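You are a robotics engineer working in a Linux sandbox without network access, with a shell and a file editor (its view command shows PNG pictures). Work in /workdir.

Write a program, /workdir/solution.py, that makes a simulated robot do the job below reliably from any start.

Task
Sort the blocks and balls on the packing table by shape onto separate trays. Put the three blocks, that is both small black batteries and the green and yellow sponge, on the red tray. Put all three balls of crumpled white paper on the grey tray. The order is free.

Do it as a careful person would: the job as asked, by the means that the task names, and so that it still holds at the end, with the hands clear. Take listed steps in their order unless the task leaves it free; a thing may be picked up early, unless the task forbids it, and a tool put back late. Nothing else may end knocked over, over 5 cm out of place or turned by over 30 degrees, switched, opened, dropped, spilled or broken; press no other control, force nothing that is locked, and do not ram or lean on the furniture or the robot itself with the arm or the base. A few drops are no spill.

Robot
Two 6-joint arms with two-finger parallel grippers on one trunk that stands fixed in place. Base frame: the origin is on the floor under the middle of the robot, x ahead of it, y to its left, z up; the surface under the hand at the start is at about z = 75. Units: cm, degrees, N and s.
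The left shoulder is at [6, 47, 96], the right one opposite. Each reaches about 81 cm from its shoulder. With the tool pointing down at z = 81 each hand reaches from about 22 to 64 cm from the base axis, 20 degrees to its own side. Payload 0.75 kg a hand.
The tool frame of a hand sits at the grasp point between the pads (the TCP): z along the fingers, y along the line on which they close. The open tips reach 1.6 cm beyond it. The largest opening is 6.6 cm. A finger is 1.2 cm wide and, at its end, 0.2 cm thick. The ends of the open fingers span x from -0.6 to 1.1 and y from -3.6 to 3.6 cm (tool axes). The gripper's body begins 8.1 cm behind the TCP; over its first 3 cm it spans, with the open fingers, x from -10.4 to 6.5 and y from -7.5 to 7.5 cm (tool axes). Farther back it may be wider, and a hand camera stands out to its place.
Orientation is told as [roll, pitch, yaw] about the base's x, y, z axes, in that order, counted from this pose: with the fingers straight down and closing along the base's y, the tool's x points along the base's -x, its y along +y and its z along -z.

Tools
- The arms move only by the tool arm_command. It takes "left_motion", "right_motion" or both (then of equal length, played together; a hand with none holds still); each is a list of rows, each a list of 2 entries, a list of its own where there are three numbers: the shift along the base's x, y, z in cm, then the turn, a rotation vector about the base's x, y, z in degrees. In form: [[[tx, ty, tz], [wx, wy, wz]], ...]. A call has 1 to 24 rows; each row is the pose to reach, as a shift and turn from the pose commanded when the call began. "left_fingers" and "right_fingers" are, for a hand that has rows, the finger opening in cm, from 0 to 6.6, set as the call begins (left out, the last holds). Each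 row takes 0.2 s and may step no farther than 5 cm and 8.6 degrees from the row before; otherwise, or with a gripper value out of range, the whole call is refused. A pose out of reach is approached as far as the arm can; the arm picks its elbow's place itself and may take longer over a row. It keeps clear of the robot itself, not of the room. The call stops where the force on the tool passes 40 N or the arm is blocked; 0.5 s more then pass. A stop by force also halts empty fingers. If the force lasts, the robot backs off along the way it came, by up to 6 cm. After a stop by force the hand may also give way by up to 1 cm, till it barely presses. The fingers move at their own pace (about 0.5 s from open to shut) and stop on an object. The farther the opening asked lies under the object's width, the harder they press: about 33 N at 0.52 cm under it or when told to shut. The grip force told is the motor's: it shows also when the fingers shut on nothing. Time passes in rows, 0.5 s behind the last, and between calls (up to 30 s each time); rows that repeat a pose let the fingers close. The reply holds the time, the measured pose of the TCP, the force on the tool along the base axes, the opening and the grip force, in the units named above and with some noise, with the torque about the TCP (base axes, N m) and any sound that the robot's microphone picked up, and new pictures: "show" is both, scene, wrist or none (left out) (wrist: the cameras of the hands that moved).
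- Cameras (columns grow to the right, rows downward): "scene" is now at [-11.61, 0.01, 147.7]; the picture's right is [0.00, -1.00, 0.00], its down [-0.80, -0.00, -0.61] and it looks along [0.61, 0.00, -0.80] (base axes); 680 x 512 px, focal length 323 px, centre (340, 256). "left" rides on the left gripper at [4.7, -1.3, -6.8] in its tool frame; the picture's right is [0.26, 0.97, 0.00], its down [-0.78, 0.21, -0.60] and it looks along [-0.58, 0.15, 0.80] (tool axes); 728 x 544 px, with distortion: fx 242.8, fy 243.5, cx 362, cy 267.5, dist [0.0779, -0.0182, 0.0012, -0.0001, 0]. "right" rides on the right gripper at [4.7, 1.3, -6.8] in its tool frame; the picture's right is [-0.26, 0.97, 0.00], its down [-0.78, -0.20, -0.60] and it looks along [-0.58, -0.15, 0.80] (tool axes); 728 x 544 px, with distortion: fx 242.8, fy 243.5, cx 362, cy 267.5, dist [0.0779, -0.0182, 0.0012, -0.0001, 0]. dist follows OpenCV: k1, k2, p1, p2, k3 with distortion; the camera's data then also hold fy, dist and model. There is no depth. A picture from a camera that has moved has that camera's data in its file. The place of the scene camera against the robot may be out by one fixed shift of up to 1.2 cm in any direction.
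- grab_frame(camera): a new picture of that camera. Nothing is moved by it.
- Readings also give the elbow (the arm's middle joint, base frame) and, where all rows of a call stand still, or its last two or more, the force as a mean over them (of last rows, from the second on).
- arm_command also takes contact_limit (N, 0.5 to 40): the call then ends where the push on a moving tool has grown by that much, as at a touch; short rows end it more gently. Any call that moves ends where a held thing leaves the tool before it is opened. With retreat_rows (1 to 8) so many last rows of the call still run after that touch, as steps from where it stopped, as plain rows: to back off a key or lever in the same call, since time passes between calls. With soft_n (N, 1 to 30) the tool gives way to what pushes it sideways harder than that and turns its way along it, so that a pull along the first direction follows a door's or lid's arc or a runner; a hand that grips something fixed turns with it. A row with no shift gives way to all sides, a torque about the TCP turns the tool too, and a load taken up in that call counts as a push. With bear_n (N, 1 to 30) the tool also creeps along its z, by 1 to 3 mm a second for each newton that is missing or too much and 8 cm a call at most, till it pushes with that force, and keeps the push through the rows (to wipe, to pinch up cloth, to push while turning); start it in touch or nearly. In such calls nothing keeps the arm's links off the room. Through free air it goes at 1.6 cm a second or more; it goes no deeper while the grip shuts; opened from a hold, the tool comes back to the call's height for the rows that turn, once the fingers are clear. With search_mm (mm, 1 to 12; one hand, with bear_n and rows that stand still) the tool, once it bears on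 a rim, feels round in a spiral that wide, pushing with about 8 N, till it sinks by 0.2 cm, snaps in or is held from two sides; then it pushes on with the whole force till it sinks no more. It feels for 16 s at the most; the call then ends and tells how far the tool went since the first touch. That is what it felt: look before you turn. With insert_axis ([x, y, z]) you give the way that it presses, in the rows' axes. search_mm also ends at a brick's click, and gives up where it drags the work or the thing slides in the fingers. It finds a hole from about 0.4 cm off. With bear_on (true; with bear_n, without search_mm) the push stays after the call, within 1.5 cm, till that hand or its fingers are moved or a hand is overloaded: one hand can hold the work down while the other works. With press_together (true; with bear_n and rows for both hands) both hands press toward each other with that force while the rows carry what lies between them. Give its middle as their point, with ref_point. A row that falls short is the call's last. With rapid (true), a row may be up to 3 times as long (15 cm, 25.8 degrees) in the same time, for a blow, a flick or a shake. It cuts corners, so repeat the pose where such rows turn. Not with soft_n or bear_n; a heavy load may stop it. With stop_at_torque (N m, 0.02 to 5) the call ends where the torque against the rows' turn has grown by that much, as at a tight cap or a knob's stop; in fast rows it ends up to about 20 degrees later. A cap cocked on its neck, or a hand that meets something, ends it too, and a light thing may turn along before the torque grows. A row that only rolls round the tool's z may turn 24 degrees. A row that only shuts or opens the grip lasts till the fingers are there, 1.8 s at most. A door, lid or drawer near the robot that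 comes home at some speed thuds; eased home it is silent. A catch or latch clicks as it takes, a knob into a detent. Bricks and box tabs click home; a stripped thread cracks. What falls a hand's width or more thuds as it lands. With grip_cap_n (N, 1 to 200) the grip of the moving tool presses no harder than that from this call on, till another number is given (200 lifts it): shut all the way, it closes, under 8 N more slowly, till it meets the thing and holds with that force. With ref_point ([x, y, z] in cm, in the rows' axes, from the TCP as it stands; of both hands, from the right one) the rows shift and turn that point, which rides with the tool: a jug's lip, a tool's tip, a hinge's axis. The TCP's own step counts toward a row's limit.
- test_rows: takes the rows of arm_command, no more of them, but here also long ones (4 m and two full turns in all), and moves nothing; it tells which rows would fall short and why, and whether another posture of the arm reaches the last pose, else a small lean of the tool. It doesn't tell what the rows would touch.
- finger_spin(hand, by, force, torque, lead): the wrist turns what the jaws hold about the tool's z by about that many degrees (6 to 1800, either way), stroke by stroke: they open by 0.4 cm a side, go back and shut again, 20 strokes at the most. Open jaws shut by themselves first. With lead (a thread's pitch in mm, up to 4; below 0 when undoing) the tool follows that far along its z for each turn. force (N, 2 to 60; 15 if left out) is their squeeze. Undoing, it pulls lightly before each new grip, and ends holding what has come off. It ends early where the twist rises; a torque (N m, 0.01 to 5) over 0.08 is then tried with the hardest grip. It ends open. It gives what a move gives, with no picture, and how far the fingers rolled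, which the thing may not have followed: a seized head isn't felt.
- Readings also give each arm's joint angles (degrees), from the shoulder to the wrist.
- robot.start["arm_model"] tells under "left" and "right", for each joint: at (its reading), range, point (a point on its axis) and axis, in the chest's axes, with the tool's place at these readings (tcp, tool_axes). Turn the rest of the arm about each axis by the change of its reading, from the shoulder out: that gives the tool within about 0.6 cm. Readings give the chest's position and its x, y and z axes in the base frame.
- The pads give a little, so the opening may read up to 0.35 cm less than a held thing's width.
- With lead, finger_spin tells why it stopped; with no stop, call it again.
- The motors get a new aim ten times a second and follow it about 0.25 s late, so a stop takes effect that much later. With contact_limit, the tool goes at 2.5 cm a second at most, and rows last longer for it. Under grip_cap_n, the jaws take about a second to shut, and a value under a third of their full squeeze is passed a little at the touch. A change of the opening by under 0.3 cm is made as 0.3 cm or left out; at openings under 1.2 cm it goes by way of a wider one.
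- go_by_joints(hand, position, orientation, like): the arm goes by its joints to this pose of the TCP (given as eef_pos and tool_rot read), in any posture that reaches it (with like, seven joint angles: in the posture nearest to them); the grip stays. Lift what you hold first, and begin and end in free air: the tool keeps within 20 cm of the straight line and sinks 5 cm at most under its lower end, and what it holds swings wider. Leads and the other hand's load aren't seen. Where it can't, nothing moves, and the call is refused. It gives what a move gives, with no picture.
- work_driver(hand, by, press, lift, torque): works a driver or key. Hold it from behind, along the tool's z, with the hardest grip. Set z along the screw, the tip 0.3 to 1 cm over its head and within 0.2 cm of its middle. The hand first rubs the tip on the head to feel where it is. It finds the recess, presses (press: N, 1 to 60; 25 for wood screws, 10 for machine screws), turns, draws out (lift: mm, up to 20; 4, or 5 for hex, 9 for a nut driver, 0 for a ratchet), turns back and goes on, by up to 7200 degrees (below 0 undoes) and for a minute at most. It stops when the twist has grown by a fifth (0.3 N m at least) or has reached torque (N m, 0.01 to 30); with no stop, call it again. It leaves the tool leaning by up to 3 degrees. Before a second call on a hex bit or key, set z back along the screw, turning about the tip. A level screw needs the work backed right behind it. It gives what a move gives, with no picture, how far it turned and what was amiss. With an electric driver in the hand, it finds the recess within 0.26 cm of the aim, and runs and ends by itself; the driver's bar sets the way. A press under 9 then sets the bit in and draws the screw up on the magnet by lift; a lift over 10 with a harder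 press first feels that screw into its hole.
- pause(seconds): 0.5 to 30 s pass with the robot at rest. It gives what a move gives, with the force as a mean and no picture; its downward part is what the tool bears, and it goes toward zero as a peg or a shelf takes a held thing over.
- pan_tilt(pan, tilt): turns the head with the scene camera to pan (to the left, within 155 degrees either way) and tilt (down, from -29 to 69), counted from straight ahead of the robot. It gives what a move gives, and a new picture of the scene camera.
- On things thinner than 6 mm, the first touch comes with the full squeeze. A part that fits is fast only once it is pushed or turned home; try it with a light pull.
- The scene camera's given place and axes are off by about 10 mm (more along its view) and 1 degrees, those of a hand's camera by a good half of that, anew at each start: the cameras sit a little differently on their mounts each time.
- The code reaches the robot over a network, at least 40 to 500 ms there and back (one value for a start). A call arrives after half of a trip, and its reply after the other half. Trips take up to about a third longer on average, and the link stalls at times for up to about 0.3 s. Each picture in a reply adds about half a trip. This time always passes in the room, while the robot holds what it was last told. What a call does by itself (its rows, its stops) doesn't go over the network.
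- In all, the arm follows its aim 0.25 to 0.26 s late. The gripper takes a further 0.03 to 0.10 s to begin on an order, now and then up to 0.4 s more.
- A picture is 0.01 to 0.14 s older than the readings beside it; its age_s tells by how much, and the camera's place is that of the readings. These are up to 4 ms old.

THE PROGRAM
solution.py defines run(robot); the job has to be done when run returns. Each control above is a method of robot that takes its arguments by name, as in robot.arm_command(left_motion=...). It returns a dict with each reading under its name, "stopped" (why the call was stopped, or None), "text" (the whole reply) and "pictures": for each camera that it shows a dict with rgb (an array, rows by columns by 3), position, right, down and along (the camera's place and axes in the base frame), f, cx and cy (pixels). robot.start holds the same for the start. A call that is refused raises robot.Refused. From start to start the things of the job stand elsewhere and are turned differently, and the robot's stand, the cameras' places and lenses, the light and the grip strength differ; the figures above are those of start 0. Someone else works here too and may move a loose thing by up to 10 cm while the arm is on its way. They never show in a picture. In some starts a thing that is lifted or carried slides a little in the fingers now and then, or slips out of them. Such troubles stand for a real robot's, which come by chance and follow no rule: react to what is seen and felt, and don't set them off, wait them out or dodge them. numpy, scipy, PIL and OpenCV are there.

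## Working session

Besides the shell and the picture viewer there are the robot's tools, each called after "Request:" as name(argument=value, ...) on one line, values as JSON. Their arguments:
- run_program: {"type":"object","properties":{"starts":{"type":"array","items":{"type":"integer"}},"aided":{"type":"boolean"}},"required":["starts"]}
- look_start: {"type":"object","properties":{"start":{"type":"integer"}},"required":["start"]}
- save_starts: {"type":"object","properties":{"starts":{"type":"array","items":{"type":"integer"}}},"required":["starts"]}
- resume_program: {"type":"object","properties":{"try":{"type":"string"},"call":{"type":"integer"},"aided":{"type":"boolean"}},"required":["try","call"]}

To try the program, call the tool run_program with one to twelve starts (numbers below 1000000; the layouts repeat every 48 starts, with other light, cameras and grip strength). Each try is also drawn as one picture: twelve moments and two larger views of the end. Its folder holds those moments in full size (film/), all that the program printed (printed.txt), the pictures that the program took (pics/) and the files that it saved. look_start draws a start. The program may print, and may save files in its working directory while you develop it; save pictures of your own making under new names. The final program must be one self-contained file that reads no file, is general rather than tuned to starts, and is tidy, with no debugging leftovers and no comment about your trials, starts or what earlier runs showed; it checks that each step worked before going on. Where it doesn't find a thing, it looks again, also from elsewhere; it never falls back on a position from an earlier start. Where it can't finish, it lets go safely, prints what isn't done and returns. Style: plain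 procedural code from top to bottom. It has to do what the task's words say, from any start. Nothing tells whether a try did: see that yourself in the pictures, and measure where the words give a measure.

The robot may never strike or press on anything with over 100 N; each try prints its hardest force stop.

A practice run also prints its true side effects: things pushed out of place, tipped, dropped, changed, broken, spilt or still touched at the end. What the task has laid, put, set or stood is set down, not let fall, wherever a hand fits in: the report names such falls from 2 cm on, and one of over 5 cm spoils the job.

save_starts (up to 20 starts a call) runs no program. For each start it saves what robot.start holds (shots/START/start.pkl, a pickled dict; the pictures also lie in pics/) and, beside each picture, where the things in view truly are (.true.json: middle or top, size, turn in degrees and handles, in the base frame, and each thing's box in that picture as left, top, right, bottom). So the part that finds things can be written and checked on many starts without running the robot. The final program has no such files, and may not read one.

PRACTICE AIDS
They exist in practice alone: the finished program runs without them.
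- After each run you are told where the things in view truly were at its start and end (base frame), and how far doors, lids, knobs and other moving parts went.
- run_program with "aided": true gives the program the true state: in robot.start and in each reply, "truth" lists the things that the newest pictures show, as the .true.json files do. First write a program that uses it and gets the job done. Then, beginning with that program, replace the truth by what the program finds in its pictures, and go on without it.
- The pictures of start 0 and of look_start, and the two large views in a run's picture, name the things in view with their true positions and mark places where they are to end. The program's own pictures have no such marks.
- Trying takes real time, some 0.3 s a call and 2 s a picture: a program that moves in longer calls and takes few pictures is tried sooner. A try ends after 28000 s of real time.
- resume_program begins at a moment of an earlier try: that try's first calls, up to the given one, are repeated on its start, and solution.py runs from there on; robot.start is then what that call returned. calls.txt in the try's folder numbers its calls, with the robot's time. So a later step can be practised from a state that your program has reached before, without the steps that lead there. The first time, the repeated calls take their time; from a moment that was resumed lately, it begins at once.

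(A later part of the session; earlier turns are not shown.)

Request:
run_program(starts=[1082,1083,1084,1085,1086,1087,1088,1089,1090,1091,1092,1093])

```text
start 1082: the program ran to its end; ended at 406 s after 271 calls; force stops 0; side effects: none; picture: runs/088_start1082/film.png
truly, at the start (base frame, cm): printer battery middle [27.0, -14.2, 76.5], turned -15.0 degrees; red tray top [60.0, -5.0, 75.3], turned -90.0 degrees; printer battery middle [24.6, 13.1, 76.5], turned 3.0 degrees; sponge middle [37.0, -33.8, 76.6]; crumpled wrapper middle [24.1, 24.7, 77.0], turned -85.0 degrees; grey tray top [58.0, 16.5, 75.4], turned -90.0 degrees; paper ball middle [25.2, 3.8, 77.2], turned 130.0 degrees; paper ball middle [35.1, 43.6, 77.2], turned 152.0 degrees; green pass sticker middle [50.0, 30.1, 75.1], turned -90.0 degrees; green pass sticker middle [55.0, 30.5, 75.1], turned -80.0 degrees; sticker sheet middle [55.0, 30.5, 75.0], turned -86.0 degrees; grey tray middle [58.0, 16.5, 76.5], turned -90.0 degrees; parcel scale tare button middle [48.8, 44.0, 76.9], slid to -0.0 (shut 0.0, open 0.2); green pass sticker middle [60.0, 30.8, 75.1], turned -70.0 degrees; mailer box left flap middle [60.7, -20.4, 80.8], turned to 180.1 degrees (shut 0.0, open 180.0); red tray middle [60.0, -5.0, 77.5], turned -90.0 degrees
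truly, at the end (base frame, cm): printer battery middle [49.7, -11.8, 76.9], turned -94.0 degrees; red tray top [59.8, -5.3, 75.3], turned -90.0 degrees; printer battery middle [53.9, -2.9, 76.9], turned -64.0 degrees; sponge middle [60.3, -7.7, 77.0]; crumpled wrapper middle [63.8, 20.3, 77.4], turned -35.0 degrees; grey tray top [58.0, 16.5, 75.4], turned -90.0 degrees; paper ball middle [52.6, 20.0, 77.7], turned 116.0 degrees; paper ball middle [52.8, 12.7, 77.7], turned 115.0 degrees; mailer box right flap middle [61.7, -47.4, 82.6], turned to 152.0 degrees (shut 0.0, open 180.0); parcel scale middle [59.5, 51.5, 75.9], turned -90.0 degrees; green pass sticker middle [50.0, 30.1, 75.1], turned -90.0 degrees; long wrapped lamp middle [61.8, -41.2, 77.4], turned -88.0 degrees; long wrapped lamp middle [61.1, -36.5, 77.4], turned -88.0 degrees; short wrapped lamp middle [59.3, -32.3, 77.4], turned -88.0 degrees; green pass sticker middle [55.0, 30.5, 75.1], turned -80.0 degrees; sticker sheet middle [55.0, 30.5, 75.0], turned -86.0 degrees
truly, parts that move: parcel scale tare button slides from 0 (shut) to 2 (open) mm: -0 at the start, -0 to -0 on the way, -0 at the end; mailer box left flap turns from 0 (shut) to 180 (open) degrees: 180.1 at the start, 180.1 to 180.1 on the way, 180.1 at the end; mailer box right flap turns from 0 (shut) to 180 (open) degrees: 152 at the start, 152 to 152 on the way, 152 at the end; mailer box lid turns from 0 (shut) to 180 (open) degrees: 180.4 at the start, 180.4 to 180.4 on the way, 180.4 at the end
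Done: the blocks are on the red tray, the balls on the grey tray.

start 1083: the program ran to its end; ended at 380 s after 253 calls; force stops 0; side effects: none; picture: runs/088_start1083/film.png
truly, at the start (base frame, cm): printer battery middle [28.5, -21.8, 76.5], turned -13.0 degrees; red tray top [65.0, -10.0, 75.3], turned -90.0 degrees; printer battery middle [46.5, 7.2, 76.5], turned 162.0 degrees; sponge middle [40.4, -32.0, 76.6]; crumpled wrapper middle [33.3, 13.1, 77.0], turned -87.0 degrees; grey tray top [63.0, 11.5, 75.4], turned -90.0 degrees; paper ball middle [39.1, -1.2, 77.2], turned 172.0 degrees; paper ball middle [31.5, 31.8, 77.2], turned 43.0 degrees; green pass sticker middle [55.0, 25.1, 75.1], turned -90.0 degrees; green pass sticker middle [60.0, 25.5, 75.1], turned -80.0 degrees; sticker sheet middle [60.0, 25.5, 75.0], turned -86.0 degrees; grey tray middle [63.0, 11.5, 76.5], turned -90.0 degrees; mailer box left flap middle [65.7, -25.4, 80.8], turned to 180.1 degrees (shut 0.0, open 180.0); red tray middle [65.0, -10.0, 77.5], turned -90.0 degrees; green pass sticker middle [65.0, 25.8, 75.1], turned -70.0 degrees; long wrapped lamp middle [65.6, -32.3, 77.4], turned -89.0 degrees
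truly, at the end (base frame, cm): printer battery middle [55.9, -15.9, 76.9], turned -102.0 degrees; red tray top [65.0, -10.0, 75.3], turned -90.0 degrees; printer battery middle [64.9, -10.2, 76.9], turned 127.0 degrees; sponge middle [57.4, -6.4, 77.0]; crumpled wrapper middle [59.1, 8.6, 77.4], turned -22.0 degrees; grey tray top [62.9, 11.6, 75.4], turned -90.0 degrees; paper ball middle [63.4, 14.5, 77.7], turned -164.0 degrees; paper ball middle [57.9, 15.2, 77.3], turned 9.0 degrees; parcel scale tare button middle [53.7, 39.1, 76.9], slid to -0.0 (shut 0.0, open 0.2); mailer box right flap middle [66.7, -52.4, 82.6], turned to 152.0 degrees (shut 0.0, open 180.0); parcel scale middle [64.5, 46.5, 75.9], turned -90.0 degrees; long wrapped lamp middle [66.8, -46.1, 77.4], turned -88.0 degrees; short wrapped lamp middle [64.3, -37.3, 77.4], turned -88.0 degrees; long wrapped lamp middle [66.1, -41.5, 77.4], turned -88.0 degrees; mailer box middle [66.0, -39.2, 78.0], turned -88.0 degrees
truly, parts that move: mailer box left flap turns from 0 (shut) to 180 (open) degrees: 180.1 at the start, 180.1 to 180.1 on the way, 180.1 at the end; mailer box right flap turns from 0 (shut) to 180 (open) degrees: 152 at the start, 152 to 152 on the way, 152 at the end; parcel scale tare button slides from 0 (shut) to 2 (open) mm: -0 at the start, -0 to -0 on the way, -0 at the end; mailer box lid turns from 0 (shut) to 180 (open) degrees: 180.4 at the start, 180.4 to 180.4 on the way, 180.4 at the end
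Done: the blocks are on the red tray, the balls on the grey tray.

start 1084: the program ran to its end; ended at 363 s after 274 calls; force stops 0; side effects: none; picture: runs/088_start1084/film.png
truly, at the start (base frame, cm): printer battery middle [37.4, -24.4, 76.5], turned -93.0 degrees; red tray top [60.0, -15.0, 75.3], turned -90.0 degrees; printer battery middle [33.9, 0.2, 76.5], turned -13.0 degrees; sponge middle [26.1, -33.6, 76.6]; crumpled wrapper middle [23.5, 18.0, 77.0], turned 108.0 degrees; grey tray top [58.0, 6.5, 75.4], turned -90.0 degrees; paper ball middle [27.4, -8.6, 77.2], turned 113.0 degrees; paper ball middle [30.4, 31.8, 77.2], turned -99.0 degrees; green pass sticker middle [50.0, 20.1, 75.1], turned -90.0 degrees; green pass sticker middle [55.0, 20.5, 75.1], turned -80.0 degrees; sticker sheet middle [55.0, 20.5, 75.0], turned -86.0 degrees; grey tray middle [58.0, 6.5, 76.5], turned -90.0 degrees; green pass sticker middle [60.0, 20.8, 75.1], turned -70.0 degrees; red tray middle [60.0, -15.0, 77.5], turned -90.0 degrees; mailer box left flap middle [60.7, -30.4, 80.8], turned to 180.1 degrees (shut 0.0, open 180.0); long wrapped lamp middle [60.6, -37.3, 77.4], turned -89.0 degrees
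truly, at the end (base frame, cm): printer battery middle [62.9, -19.3, 76.9], turned -79.0 degrees; red tray top [60.0, -15.0, 75.3], turned -90.0 degrees; printer battery middle [51.0, -10.1, 76.9], turned -78.0 degrees; sponge middle [51.2, -19.5, 77.0]; crumpled wrapper middle [54.5, 11.4, 77.4], turned 158.0 degrees; grey tray top [57.6, 6.8, 75.4], turned -90.0 degrees; paper ball middle [51.3, 3.6, 77.7], turned 173.0 degrees; paper ball middle [62.9, 8.9, 77.7], turned -112.0 degrees; mailer box right flap middle [61.7, -57.4, 82.6], turned to 152.0 degrees (shut 0.0, open 180.0); short wrapped lamp middle [59.3, -42.3, 77.4], turned -88.0 degrees; long wrapped lamp middle [61.1, -46.5, 77.4], turned -88.0 degrees; long wrapped lamp middle [61.8, -51.2, 77.4], turned -88.0 degrees; mailer box middle [60.9, -44.2, 78.0], turned -88.0 degrees; parcel scale middle [59.5, 41.5, 75.9], turned -90.0 degrees; long wrapped lamp middle [60.6, -37.3, 77.4], turned -89.0 degrees; mailer box left flap middle [60.7, -30.4, 80.8], turned to 180.1 degrees (shut 0.0, open 180.0)
truly, parts that move: mailer box left flap turns from 0 (shut) to 180 (open) degrees: 180.1 at the start, 180.1 to 180.1 on the way, 180.1 at the end; mailer box right flap turns from 0 (shut) to 180 (open) degrees: 152 at the start, 152 to 152 on the way, 152 at the end; parcel scale tare button slides from 0 (shut) to 2 (open) mm: -0 at the start, -0 to -0 on the way, -0 at the end; mailer box lid turns from 0 (shut) to 180 (open) degrees: 180.4 at the start, 180.4 to 180.4 on the way, 180.4 at the end
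Done: the blocks are on the red tray, the balls on the grey tray.

start 1085: the program ran to its end; ended at 510 s after 341 calls; force stops 0; side effects: none; picture: runs/088_start1085/film.png
truly, at the start (base frame, cm): printer battery middle [24.7, -19.7, 76.5], turned -155.0 degrees; red tray top [60.0, -10.0, 75.3], turned -90.0 degrees; printer battery middle [29.7, 4.3, 76.5], turned -103.0 degrees; sponge middle [33.6, -34.4, 76.6]; crumpled wrapper middle [35.2, 26.0, 77.0], turned 167.0 degrees; grey tray top [58.0, 11.5, 75.4], turned -90.0 degrees; paper ball middle [32.5, -4.9, 77.2], turned -5.0 degrees; paper ball middle [23.8, 23.8, 77.2], turned 101.0 degrees; green pass sticker middle [50.0, 25.1, 75.1], turned -90.0 degrees; grey tray middle [58.0, 11.5, 76.5], turned -90.0 degrees; green pass sticker middle [55.0, 25.5, 75.1], turned -80.0 degrees; sticker sheet middle [55.0, 25.5, 75.0], turned -86.0 degrees; parcel scale tare button middle [48.8, 39.0, 76.9], slid to -0.0 (shut 0.0, open 0.2); mailer box left flap middle [60.7, -25.4, 80.8], turned to 180.1 degrees (shut 0.0, open 180.0); green pass sticker middle [60.0, 25.8, 75.1], turned -70.0 degrees; red tray middle [60.0, -10.0, 77.5], turned -90.0 degrees
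truly, at the end (base frame, cm): printer battery middle [50.1, -4.2, 76.9], turned 104.0 degrees; red tray top [60.0, -10.0, 75.3], turned -90.0 degrees; printer battery middle [49.4, -13.8, 76.9], turned -4.0 degrees; sponge middle [59.5, -11.7, 77.0]; crumpled wrapper middle [53.3, 8.2, 77.4], turned 161.0 degrees; grey tray top [58.0, 11.5, 75.4], turned -90.0 degrees; paper ball middle [61.1, 15.3, 77.7], turned 12.0 degrees; paper ball middle [52.0, 16.4, 77.7], turned 69.0 degrees; mailer box right flap middle [61.7, -52.4, 82.6], turned to 152.0 degrees (shut 0.0, open 180.0); parcel scale middle [59.5, 46.5, 75.9], turned -90.0 degrees; long wrapped lamp middle [61.8, -46.2, 77.4], turned -88.0 degrees; long wrapped lamp middle [61.1, -41.5, 77.4], turned -88.0 degrees; short wrapped lamp middle [59.3, -37.3, 77.4], turned -88.0 degrees; mailer box middle [60.9, -39.2, 78.0], turned -88.0 degrees; green pass sticker middle [50.0, 25.1, 75.1], turned -90.0 degrees; long wrapped lamp middle [60.6, -32.3, 77.4], turned -89.0 degrees
truly, parts that move: parcel scale tare button slides from 0 (shut) to 2 (open) mm: -0 at the start, -0 to -0 on the way, -0 at the end; mailer box left flap turns from 0 (shut) to 180 (open) degrees: 180.1 at the start, 180.1 to 180.1 on the way, 180.1 at the end; mailer box right flap turns from 0 (shut) to 180 (open) degrees: 152 at the start, 152 to 152 on the way, 152 at the end; mailer box lid turns from 0 (shut) to 180 (open) degrees: 180.4 at the start, 180.4 to 180.4 on the way, 180.4 at the end
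Done: the blocks are on the red tray, the balls on the grey tray.

start 1086: the program ran to its end; ended at 370 s after 234 calls; force stops 0; side effects: none; picture: runs/088_start1086/film.png
truly, at the start (base frame, cm): printer battery middle [32.4, -3.5, 76.5], turned -136.0 degrees; red tray top [65.0, 0.0, 75.3], turned -90.0 degrees; printer battery middle [45.4, 18.5, 76.5], turned 44.0 degrees; sponge middle [44.1, -28.3, 76.6]; crumpled wrapper middle [28.8, 27.8, 77.0], turned -176.0 degrees; grey tray top [63.0, 21.5, 75.4], turned -90.0 degrees; paper ball middle [32.1, 15.4, 77.2], turned 41.0 degrees; paper ball middle [29.5, 37.3, 77.2], turned 15.0 degrees; green pass sticker middle [55.0, 35.1, 75.1], turned -90.0 degrees; grey tray middle [63.0, 21.5, 76.5], turned -90.0 degrees; green pass sticker middle [60.0, 35.5, 75.1], turned -80.0 degrees; sticker sheet middle [60.0, 35.5, 75.0], turned -86.0 degrees; green pass sticker middle [65.0, 35.8, 75.1], turned -70.0 degrees; red tray middle [65.0, 0.0, 77.5], turned -90.0 degrees
truly, at the end (base frame, cm): printer battery middle [61.9, 3.4, 76.9], turned -115.0 degrees; red tray top [64.8, 0.2, 75.3], turned -90.0 degrees; printer battery middle [53.5, 4.9, 76.9], turned 8.0 degrees; sponge middle [55.3, -4.1, 77.0]; crumpled wrapper middle [58.6, 18.1, 77.4], turned 177.0 degrees; grey tray top [62.9, 21.5, 75.4], turned -90.0 degrees; paper ball middle [67.8, 25.4, 77.7], turned 46.0 degrees; paper ball middle [57.2, 25.3, 77.7], turned -15.0 degrees; green pass sticker middle [55.0, 35.2, 75.1], turned -90.0 degrees; mailer box right flap middle [66.7, -42.4, 82.6], turned to 152.0 degrees (shut 0.0, open 180.0); parcel scale middle [64.5, 56.5, 75.9], turned -90.0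 degrees; green pass sticker middle [60.0, 35.5, 75.1], turned -80.0 degrees; sticker sheet middle [60.0, 35.5, 75.0], turned -86.0 degrees
truly, parts that move: mailer box right flap turns from 0 (shut) to 180 (open) degrees: 152 at the start, 152 to 152 on the way, 152 at the end; mailer box left flap turns from 0 (shut) to 180 (open) degrees: 180.1 at the start, 180.1 to 180.1 on the way, 180.1 at the end; parcel scale tare button slides from 0 (shut) to 2 (open) mm: -0 at the start, -0 to -0 on the way, -0 at the end
Done: the blocks are on the red tray, the balls on the grey tray.

start 1087: the program ran to its end; ended at 393 s after 265 calls; force stops 0; side effects: none; picture: runs/088_start1087/film.png
truly, at the start (base frame, cm): printer battery middle [26.9, -21.3, 76.5], turned 15.0 degrees; red tray top [60.0, -5.0, 75.3], turned -90.0 degrees; printer battery middle [23.6, 4.5, 76.5], turned 6.0 degrees; sponge middle [36.6, -28.3, 76.6]; crumpled wrapper middle [27.7, 15.1, 77.0], turned 136.0 degrees; grey tray top [58.0, 16.5, 75.4], turned -90.0 degrees; paper ball middle [31.7, 0.2, 77.2], turned 135.0 degrees; paper ball middle [36.9, 30.9, 77.2], turned -50.0 degrees; green pass sticker middle [50.0, 30.1, 75.1], turned -90.0 degrees; grey tray middle [58.0, 16.5, 76.5], turned -90.0 degrees; green pass sticker middle [55.0, 30.5, 75.1], turned -80.0 degrees; sticker sheet middle [55.0, 30.5, 75.0], turned -86.0 degrees; green pass sticker middle [60.0, 30.8, 75.1], turned -70.0 degrees; red tray middle [60.0, -5.0, 77.5], turned -90.0 degrees; mailer box left flap middle [60.7, -20.4, 80.8], turned to 180.1 degrees (shut 0.0, open 180.0)
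truly, at the end (base frame, cm): printer battery middle [50.4, -3.7, 76.9], turned -79.0 degrees; red tray top [60.0, -5.0, 75.3], turned -90.0 degrees; printer battery middle [50.2, -10.4, 76.9], turned -94.0 degrees; sponge middle [60.0, -7.6, 77.0]; crumpled wrapper middle [53.3, 13.0, 77.4], turned -175.0 degrees; grey tray top [58.0, 16.5, 75.4], turned -90.0 degrees; paper ball middle [51.9, 20.5, 77.7], turned 125.0 degrees; paper ball middle [60.6, 20.3, 77.7], turned -74.0 degrees; mailer box right flap middle [61.7, -47.4, 82.6], turned to 152.0 degrees (shut 0.0, open 180.0); parcel scale middle [59.5, 51.5, 75.9], turned -90.0 degrees; green pass sticker middle [50.0, 30.1, 75.1], turned -90.0 degrees; long wrapped lamp middle [61.8, -41.2, 77.4], turned -88.0 degrees; long wrapped lamp middle [61.1, -36.5, 77.4], turned -88.0 degrees; green pass sticker middle [55.0, 30.5, 75.1], turned -80.0 degrees; sticker sheet middle [55.0, 30.5, 75.0], turned -86.0 degrees; short wrapped lamp middle [59.3, -32.3, 77.4], turned -88.0 degrees
truly, parts that move: mailer box left flap turns from 0 (shut) to 180 (open) degrees: 180.1 at the start, 180.1 to 180.1 on the way, 180.1 at the end; mailer box right flap turns from 0 (shut) to 180 (open) degrees: 152 at the start, 152 to 152 on the way, 152 at the end; parcel scale tare button slides from 0 (shut) to 2 (open) mm: -0 at the start, -0 to -0 on the way, -0 at the end; mailer box lid turns from 0 (shut) to 180 (open) degrees: 180.4 at the start, 180.4 to 180.4 on the way, 180.4 at the end
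Done: the blocks are on the red tray, the balls on the grey tray.

start 1088: the program ran to its end; ended at 368 s after 239 calls; force stops 0; side effects: none; picture: runs/088_start1088/film.png
truly, at the start (base frame, cm): printer battery middle [25.2, -26.3, 76.5], turned 3.0 degrees; red tray top [55.0, -10.0, 75.3], turned -90.0 degrees; printer battery middle [28.5, 4.2, 76.5], turned 77.0 degrees; sponge middle [34.0, -35.7, 76.6]; crumpled wrapper middle [28.9, 23.3, 77.0], turned 11.0 degrees; grey tray top [53.0, 11.5, 75.4], turned -90.0 degrees; paper ball middle [28.9, -5.5, 77.2], turned -14.0 degrees; paper ball middle [26.9, 32.9, 77.2], turned 40.0 degrees; mailer box left flap middle [55.7, -25.4, 80.8], turned to 180.1 degrees (shut 0.0, open 180.0); red tray middle [55.0, -10.0, 77.5], turned -90.0 degrees; long wrapped lamp middle [55.6, -32.3, 77.4], turned -89.0 degrees; green pass sticker middle [45.0, 25.1, 75.1], turned -90.0 degrees; short wrapped lamp middle [54.3, -37.3, 77.4], turned -88.0 degrees; grey tray middle [53.0, 11.5, 76.5], turned -90.0 degrees; green pass sticker middle [50.0, 25.5, 75.1], turned -80.0 degrees; sticker sheet middle [50.0, 25.5, 75.0], turned -86.0 degrees
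truly, at the end (base frame, cm): printer battery middle [43.4, -14.2, 76.9], turned -3.0 degrees; red tray top [55.0, -10.0, 75.3], turned -90.0 degrees; printer battery middle [44.6, -5.4, 76.9], turned 104.0 degrees; sponge middle [54.2, -12.2, 77.0]; crumpled wrapper middle [47.5, 15.3, 77.4], turned -42.0 degrees; grey tray top [53.0, 11.5, 75.4], turned -90.0 degrees; paper ball middle [46.5, 7.2, 77.7], turned -21.0 degrees; paper ball middle [56.4, 15.6, 77.7], turned -3.0 degrees; mailer box right flap middle [56.7, -52.4, 82.6], turned to 152.0 degrees (shut 0.0, open 180.0); parcel scale tare button middle [43.8, 39.0, 76.9], slid to -0.0 (shut 0.0, open 0.2); parcel scale middle [54.5, 46.5, 75.9], turned -90.0 degrees; long wrapped lamp middle [56.8, -46.2, 77.4], turned -88.0 degrees; long wrapped lamp middle [56.1, -41.5, 77.4], turned -88.0 degrees; short wrapped lamp middle [54.3, -37.3, 77.4], turned -88.0 degrees; mailer box middle [55.9, -39.2, 78.0], turned -88.0 degrees; long wrapped lamp middle [55.6, -32.3, 77.4], turned -89.0 degrees
truly, parts that move: mailer box left flap turns from 0 (shut) to 180 (open) degrees: 180.1 at the start, 180.1 to 180.1 on the way, 180.1 at the end; parcel scale tare button slides from 0 (shut) to 2 (open) mm: -0 at the start, -0 to -0 on the way, -0 at the end; mailer box right flap turns from 0 (shut) to 180 (open) degrees: 152 at the start, 152 to 152 on the way, 152 at the end
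Done: the blocks are on the red tray, the balls on the grey tray.

start 1089: the program ran to its end; ended at 404 s after 255 calls; force stops 0; side effects: none; picture: runs/088_start1089/film.png
truly, at the start (base frame, cm): printer battery middle [24.8, -17.2, 76.5], turned -83.0 degrees; red tray top [55.0, -10.0, 75.3], turned -90.0 degrees; printer battery middle [21.8, 6.3, 76.5], turned -155.0 degrees; sponge middle [26.9, -39.4, 76.6]; crumpled wrapper middle [33.0, 13.6, 77.0], turned 134.0 degrees; grey tray top [53.0, 11.5, 75.4], turned -90.0 degrees; paper ball middle [33.8, -6.5, 77.2], turned -77.0 degrees; paper ball middle [27.3, 34.0, 77.2], turned 170.0 degrees; green pass sticker middle [45.0, 25.1, 75.1], turned -90.0 degrees; grey tray middle [53.0, 11.5, 76.5], turned -90.0 degrees; green pass sticker middle [50.0, 25.5, 75.1], turned -80.0 degrees; sticker sheet middle [50.0, 25.5, 75.0], turned -86.0 degrees; parcel scale tare button middle [43.8, 39.0, 76.9], slid to -0.0 (shut 0.0, open 0.2); green pass sticker middle [55.0, 25.8, 75.1], turned -70.0 degrees; red tray middle [55.0, -10.0, 77.5], turned -90.0 degrees; mailer box left flap middle [55.7, -25.4, 80.8], turned to 180.1 degrees (shut 0.0, open 180.0)
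truly, at the end (base frame, cm): printer battery middle [44.8, -5.6, 76.9], turned -45.0 degrees; red tray top [55.0, -10.0, 75.3], turned -90.0 degrees; printer battery middle [56.4, -13.2, 76.9], turned 146.0 degrees; sponge middle [46.2, -12.9, 77.0]; crumpled wrapper middle [48.4, 8.8, 77.4], turned 180.0 degrees; grey tray top [53.0, 11.5, 75.4], turned -90.0 degrees; paper ball middle [54.0, 16.9, 77.7], turned -99.0 degrees; paper ball middle [45.9, 16.7, 77.7], turned 136.0 degrees; mailer box right flap middle [56.7, -52.4, 82.6], turned to 152.0 degrees (shut 0.0, open 180.0); parcel scale tare button middle [43.8, 39.0, 76.9], slid to -0.0 (shut 0.0, open 0.2); parcel scale middle [54.5, 46.5, 75.9], turned -90.0 degrees; long wrapped lamp middle [56.8, -46.2, 77.4], turned -88.0 degrees; long wrapped lamp middle [56.1, -41.5, 77.4], turned -88.0 degrees; short wrapped lamp middle [54.3, -37.3, 77.4], turned -88.0 degrees; mailer box middle [55.9, -39.2, 78.0], turned -88.0 degrees; long wrapped lamp middle [55.6, -32.3, 77.4], turned -89.0 degrees
truly, parts that move: parcel scale tare button slides from 0 (shut) to 2 (open) mm: -0 at the start, -0 to -0 on the way, -0 at the end; mailer box left flap turns from 0 (shut) to 180 (open) degrees: 180.1 at the start, 180.1 to 180.1 on the way, 180.1 at the end; mailer box right flap turns from 0 (shut) to 180 (open) degrees: 152 at the start, 152 to 152 on the way, 152 at the end; mailer box lid turns from 0 (shut) to 180 (open) degrees: 180.4 at the start, 180.4 to 180.4 on the way, 180.4 at the end
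Done: the blocks are on the red tray, the balls on the grey tray.

start 1090: the program ran to its end; ended at 361 s after 245 calls; force stops 0; side effects: none; picture: runs/088_start1090/film.png
truly, at the start (base frame, cm): printer battery middle [26.9, -14.4, 76.5], turned -10.0 degrees; red tray top [60.9, -18.7, 75.3], turned 80.0 degrees; printer battery middle [25.3, -1.2, 76.5], turned -106.0 degrees; sponge middle [44.3, -42.9, 76.6]; crumpled wrapper middle [29.1, 12.7, 77.0], turned 22.0 degrees; grey tray top [58.0, 6.5, 75.4], turned -90.0 degrees; paper ball middle [35.3, -4.4, 77.2], turned 33.0 degrees; paper ball middle [26.0, 22.8, 77.2], turned -105.0 degrees; green pass sticker middle [50.0, 20.1, 75.1], turned -90.0 degrees; grey tray middle [58.0, 6.5, 76.5], turned -90.0 degrees; green pass sticker middle [55.0, 20.5, 75.1], turned -80.0 degrees; sticker sheet middle [55.0, 20.5, 75.0], turned -86.0 degrees; green pass sticker middle [60.0, 20.8, 75.1], turned -70.0 degrees; mailer box left flap middle [60.7, -30.4, 80.8], turned to 180.1 degrees (shut 0.0, open 180.0); red tray middle [60.9, -18.7, 77.5], turned 80.0 degrees; marker pen middle [71.0, 22.0, 75.9], turned -70.0 degrees
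truly, at the end (base frame, cm): printer battery middle [51.3, -21.7, 76.9], turned -76.0 degrees; red tray top [60.9, -18.7, 75.3], turned 80.0 degrees; printer battery middle [51.7, -13.1, 76.9], turned -47.0 degrees; sponge middle [60.7, -18.5, 77.0]; crumpled wrapper middle [62.8, 11.2, 77.4], turned -29.0 degrees; grey tray top [58.0, 6.7, 75.4], turned -89.0 degrees; paper ball middle [53.4, 3.1, 77.7], turned 29.0 degrees; paper ball middle [52.4, 11.3, 77.7], turned -121.0 degrees; parcel scale tare button middle [48.8, 34.0, 76.9], slid to -0.0 (shut 0.0, open 0.2); mailer box right flap middle [61.7, -57.4, 82.6], turned to 152.0 degrees (shut 0.0, open 180.0); short wrapped lamp middle [59.3, -42.3, 77.4], turned -88.0 degrees; long wrapped lamp middle [61.1, -46.5, 77.4], turned -88.0 degrees; long wrapped lamp middle [61.8, -51.2, 77.4], turned -88.0 degrees; parcel scale middle [59.5, 41.5, 75.9], turned -90.0 degrees; mailer box middle [60.9, -44.2, 78.0], turned -88.0 degrees; long wrapped lamp middle [60.6, -37.3, 77.4], turned -89.0 degrees
truly, parts that move: mailer box left flap turns from 0 (shut) to 180 (open) degrees: 180.1 at the start, 180.1 to 180.2 on the way, 180.2 at the end; mailer box right flap turns from 0 (shut) to 180 (open) degrees: 152 at the start, 152 to 152 on the way, 152 at the end; parcel scale tare button slides from 0 (shut) to 2 (open) mm: -0 at the start, -0 to -0 on the way, -0 at the end; mailer box lid turns from 0 (shut) to 180 (open) degrees: 180.4 at the start, 180.4 to 180.4 on the way, 180.4 at the end
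Done: the blocks are on the red tray, the balls on the grey tray.

start 1091: the program ran to its end; ended at 429 s after 324 calls; force stops 0; side effects: none; picture: runs/088_start1091/film.png
truly, at the start (base frame, cm): printer battery middle [38.8, -22.7, 76.5], turned -179.0 degrees; red tray top [60.0, -10.0, 75.3], turned -90.0 degrees; printer battery middle [41.1, 9.1, 76.5], turned -96.0 degrees; sponge middle [26.2, -26.4, 76.6]; crumpled wrapper middle [23.1, 15.9, 77.0], turned -68.0 degrees; grey tray top [58.0, 11.5, 75.4], turned -90.0 degrees; paper ball middle [31.8, -2.4, 77.2], turned -47.0 degrees; paper ball middle [38.3, 30.5, 77.2], turned 104.0 degrees; red tray middle [60.0, -10.0, 77.5], turned -90.0 degrees; mailer box left flap middle [60.7, -25.4, 80.8], turned to 180.1 degrees (shut 0.0, open 180.0); long wrapped lamp middle [60.6, -32.3, 77.4], turned -89.0 degrees; grey tray middle [58.0, 11.5, 76.5], turned -90.0 degrees; green pass sticker middle [50.0, 25.1, 75.1], turned -90.0 degrees; short wrapped lamp middle [59.3, -37.3, 77.4], turned -88.0 degrees; green pass sticker middle [55.0, 25.5, 75.1], turned -80.0 degrees; sticker sheet middle [55.0, 25.5, 75.0], turned -86.0 degrees
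truly, at the end (base frame, cm): printer battery middle [62.4, -14.5, 76.9], turned 103.0 degrees; red tray top [59.9, -10.3, 75.3], turned -90.0 degrees; printer battery middle [50.5, -6.5, 76.9], turned 115.0 degrees; sponge middle [51.2, -15.2, 77.0]; crumpled wrapper middle [54.1, 16.8, 77.4], turned -13.0 degrees; grey tray top [58.0, 11.5, 75.4], turned -90.0 degrees; paper ball middle [53.7, 7.4, 77.7], turned -59.0 degrees; paper ball middle [63.2, 15.0, 77.7], turned 55.0 degrees; mailer box right flap middle [61.7, -52.4, 82.6], turned to 152.0 degrees (shut 0.0, open 180.0); parcel scale middle [59.5, 46.5, 75.9], turned -90.0 degrees; long wrapped lamp middle [61.8, -46.1, 77.4], turned -88.0 degrees; long wrapped lamp middle [61.1, -41.5, 77.4], turned -88.0 degrees; short wrapped lamp middle [59.3, -37.3, 77.4], turned -88.0 degrees; mailer box middle [61.0, -39.2, 78.0], turned -88.0 degrees; long wrapped lamp middle [60.6, -32.3, 77.4], turned -89.0 degrees; green pass sticker middle [50.0, 25.2, 75.1], turned -90.0 degrees
truly, parts that move: mailer box left flap turns from 0 (shut) to 180 (open) degrees: 180.1 at the start, 180.1 to 180.1 on the way, 180.1 at the end; mailer box right flap turns from 0 (shut) to 180 (open) degrees: 152 at the start, 152 to 152 on the way, 152 at the end; parcel scale tare button slides from 0 (shut) to 2 (open) mm: -0 at the start, -0 to -0 on the way, -0 at the end; mailer box lid turns from 0 (shut) to 180 (open) degrees: 180.4 at the start, 180.4 to 180.4 on the way, 180.4 at the end
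Done: the blocks are on the red tray, the balls on the grey tray.

start 1092: the program ran to its end; ended at 455 s after 281 calls; force stops 0; side effects: none; picture: runs/088_start1092/film.png
truly, at the start (base frame, cm): printer battery middle [34.4, -32.1, 76.5], turned 168.0 degrees; red tray top [60.0, -15.0, 75.3], turned -90.0 degrees; printer battery middle [23.5, 6.1, 76.5], turned 101.0 degrees; sponge middle [44.4, -43.9, 76.6]; crumpled wrapper middle [36.2, 8.0, 77.0], turned -23.0 degrees; grey tray top [58.0, 6.5, 75.4], turned -90.0 degrees; paper ball middle [31.1, -2.1, 77.2], turned 37.0 degrees; paper ball middle [36.5, 33.1, 77.2], turned -6.0 degrees; green pass sticker middle [50.0, 20.1, 75.1], turned -90.0 degrees; green pass sticker middle [55.0, 20.5, 75.1], turned -80.0 degrees; sticker sheet middle [55.0, 20.5, 75.0], turned -86.0 degrees; grey tray middle [58.0, 6.5, 76.5], turned -90.0 degrees; green pass sticker middle [60.0, 20.8, 75.1], turned -70.0 degrees; mailer box left flap middle [60.7, -30.4, 80.8], turned to 180.1 degrees (shut 0.0, open 180.0); marker pen middle [71.0, 22.0, 75.9], turned -70.0 degrees; parcel scale middle [59.5, 41.5, 75.9], turned -90.0 degrees
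truly, at the end (base frame, cm): printer battery middle [50.0, -11.1, 76.9], turned 90.0 degrees; red tray top [60.0, -15.0, 75.3], turned -90.0 degrees; printer battery middle [50.0, -19.3, 76.9], turned 0.0 degrees; sponge middle [59.2, -17.2, 77.0]; crumpled wrapper middle [53.5, 3.3, 77.4], turned -20.0 degrees; grey tray top [58.0, 6.5, 75.4], turned -90.0 degrees; paper ball middle [52.6, 11.2, 77.7], turned 12.0 degrees; paper ball middle [60.4, 10.0, 77.7], turned -38.0 degrees; mailer box right flap middle [61.7, -57.4, 82.6], turned to 152.0 degrees (shut 0.0, open 180.0); short wrapped lamp middle [59.3, -42.3, 77.4], turned -88.0 degrees; long wrapped lamp middle [61.1, -46.5, 77.4], turned -88.0 degrees; long wrapped lamp middle [61.8, -51.2, 77.4], turned -88.0 degrees; mailer box middle [60.9, -44.2, 78.0], turned -88.0 degrees; parcel scale middle [59.5, 41.5, 75.9], turned -90.0 degrees; long wrapped lamp middle [60.6, -37.3, 77.4], turned -89.0 degrees; mailer box left flap middle [60.7, -30.4, 80.8], turned to 180.1 degrees (shut 0.0, open 180.0)
truly, parts that move: mailer box left flap turns from 0 (shut) to 180 (open) degrees: 180.1 at the start, 180.1 to 180.1 on the way, 180.1 at the end; mailer box right flap turns from 0 (shut) to 180 (open) degrees: 152 at the start, 152 to 152 on the way, 152 at the end; parcel scale tare button slides from 0 (shut) to 2 (open) mm: -0 at the start, -0 to -0 on the way, -0 at the end; mailer box lid turns from 0 (shut) to 180 (open) degrees: 180.4 at the start, 180.4 to 180.4 on the way, 180.4 at the end
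Done: the blocks are on the red tray, the balls on the grey tray.

start 1093: the program ran to its end; ended at 357 s after 243 calls; force stops 0; side effects: none; picture: runs/088_start1093/film.png
truly, at the start (base frame, cm): printer battery middle [25.7, -28.3, 76.5], turned 121.0 degrees; red tray top [53.6, -21.1, 75.3], turned 89.0 degrees; printer battery middle [38.5, 4.4, 76.5], turned -63.0 degrees; sponge middle [27.7, -43.3, 76.6]; crumpled wrapper middle [27.1, 17.5, 77.0], turned -126.0 degrees; grey tray top [58.0, 6.5, 75.4], turned -90.0 degrees; paper ball middle [27.6, 0.1, 77.2], turned -157.0 degrees; paper ball middle [40.0, 23.9, 77.2], turned -9.0 degrees; red tray middle [53.6, -21.1, 77.5], turned 89.0 degrees; mailer box left flap middle [60.7, -30.4, 80.8], turned to 180.1 degrees (shut 0.0, open 180.0); long wrapped lamp middle [60.6, -37.3, 77.4], turned -89.0 degrees; short wrapped lamp middle [59.3, -42.3, 77.4], turned -88.0 degrees; green pass sticker middle [50.0, 20.1, 75.1], turned -90.0 degrees; mailer box middle [61.0, -44.2, 78.0], turned -88.0 degrees; long wrapped lamp middle [61.1, -46.5, 77.4], turned -88.0 degrees; green pass sticker middle [55.0, 20.5, 75.1], turned -80.0 degrees
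truly, at the end (base frame, cm): printer battery middle [44.1, -26.4, 76.9], turned 73.0 degrees; red tray top [53.6, -21.1, 75.3], turned 89.0 degrees; printer battery middle [59.2, -19.5, 76.9], turned -34.0 degrees; sponge middle [47.7, -18.4, 77.0]; crumpled wrapper middle [62.6, 9.7, 77.4], turned -37.0 degrees; grey tray top [57.8, 6.6, 75.4], turned -90.0 degrees; paper ball middle [52.2, 3.0, 77.7], turned -155.0 degrees; paper ball middle [51.7, 10.4, 77.7], turned -50.0 degrees; mailer box right flap middle [61.7, -57.4, 82.6], turned to 152.0 degrees (shut 0.0, open 180.0); short wrapped lamp middle [59.3, -42.3, 77.4], turned -88.0 degrees; long wrapped lamp middle [61.1, -46.5, 77.4], turned -88.0 degrees; long wrapped lamp middle [61.8, -51.1, 77.4], turned -88.0 degrees; parcel scale middle [59.5, 41.5, 75.9], turned -90.0 degrees; mailer box middle [61.0, -44.2, 78.0], turned -88.0 degrees; long wrapped lamp middle [60.6, -37.3, 77.4], turned -89.0 degrees; mailer box left flap middle [60.7, -30.4, 80.8], turned to 180.1 degrees (shut 0.0, open 180.0)
truly, parts that move: mailer box left flap turns from 0 (shut) to 180 (open) degrees: 180.1 at the start, 180.1 to 180.1 on the way, 180.1 at the end; mailer box right flap turns from 0 (shut) to 180 (open) degrees: 152 at the start, 152 to 152 on the way, 152 at the end; parcel scale tare button slides from 0 (shut) to 2 (open) mm: -0 at the start, -0 to -0 on the way, -0 at the end; mailer box lid turns from 0 (shut) to 180 (open) degrees: 180.4 at the start, 180.4 to 180.4 on the way, 180.4 at the end
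Done: the blocks are on the red tray, the balls on the grey tray.
```

View /workdir/runs/088_start1093/film.png

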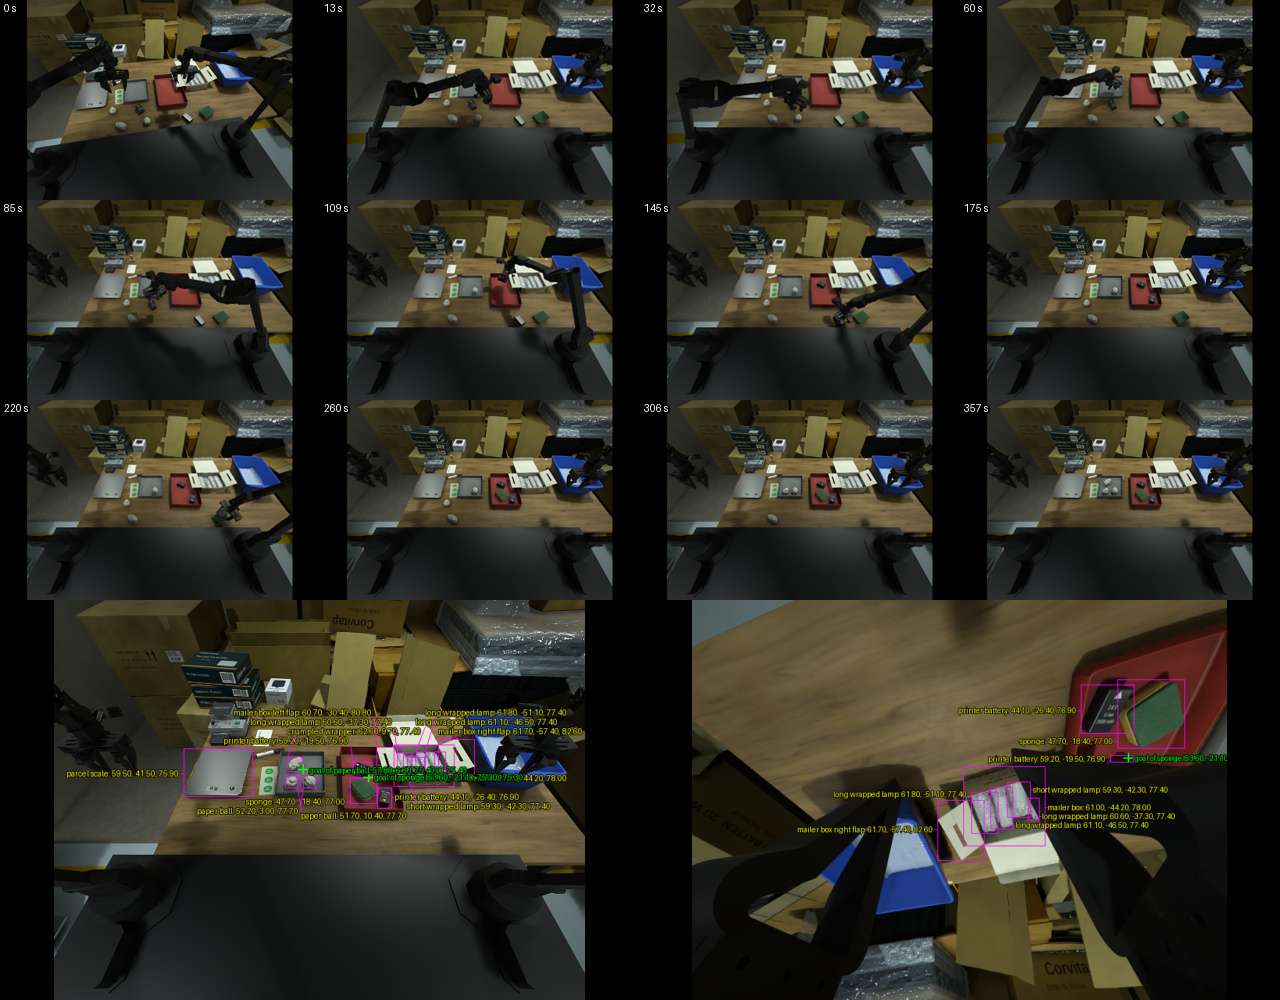

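```bash
cd /workdir && cmp solution.py old13/solution.py && echo same && wc solution.py && grep -nE "open\(|pickle|truth|import " solution.py
```

```text
same
 1292  8727 65917 solution.py
6:import contextlib
7:import itertools
9:import cv2
10:import numpy as np
11:from scipy import ndimage
12:from scipy.optimize import least_squares, minimize
13:from scipy.spatial.transform import Rotation
```

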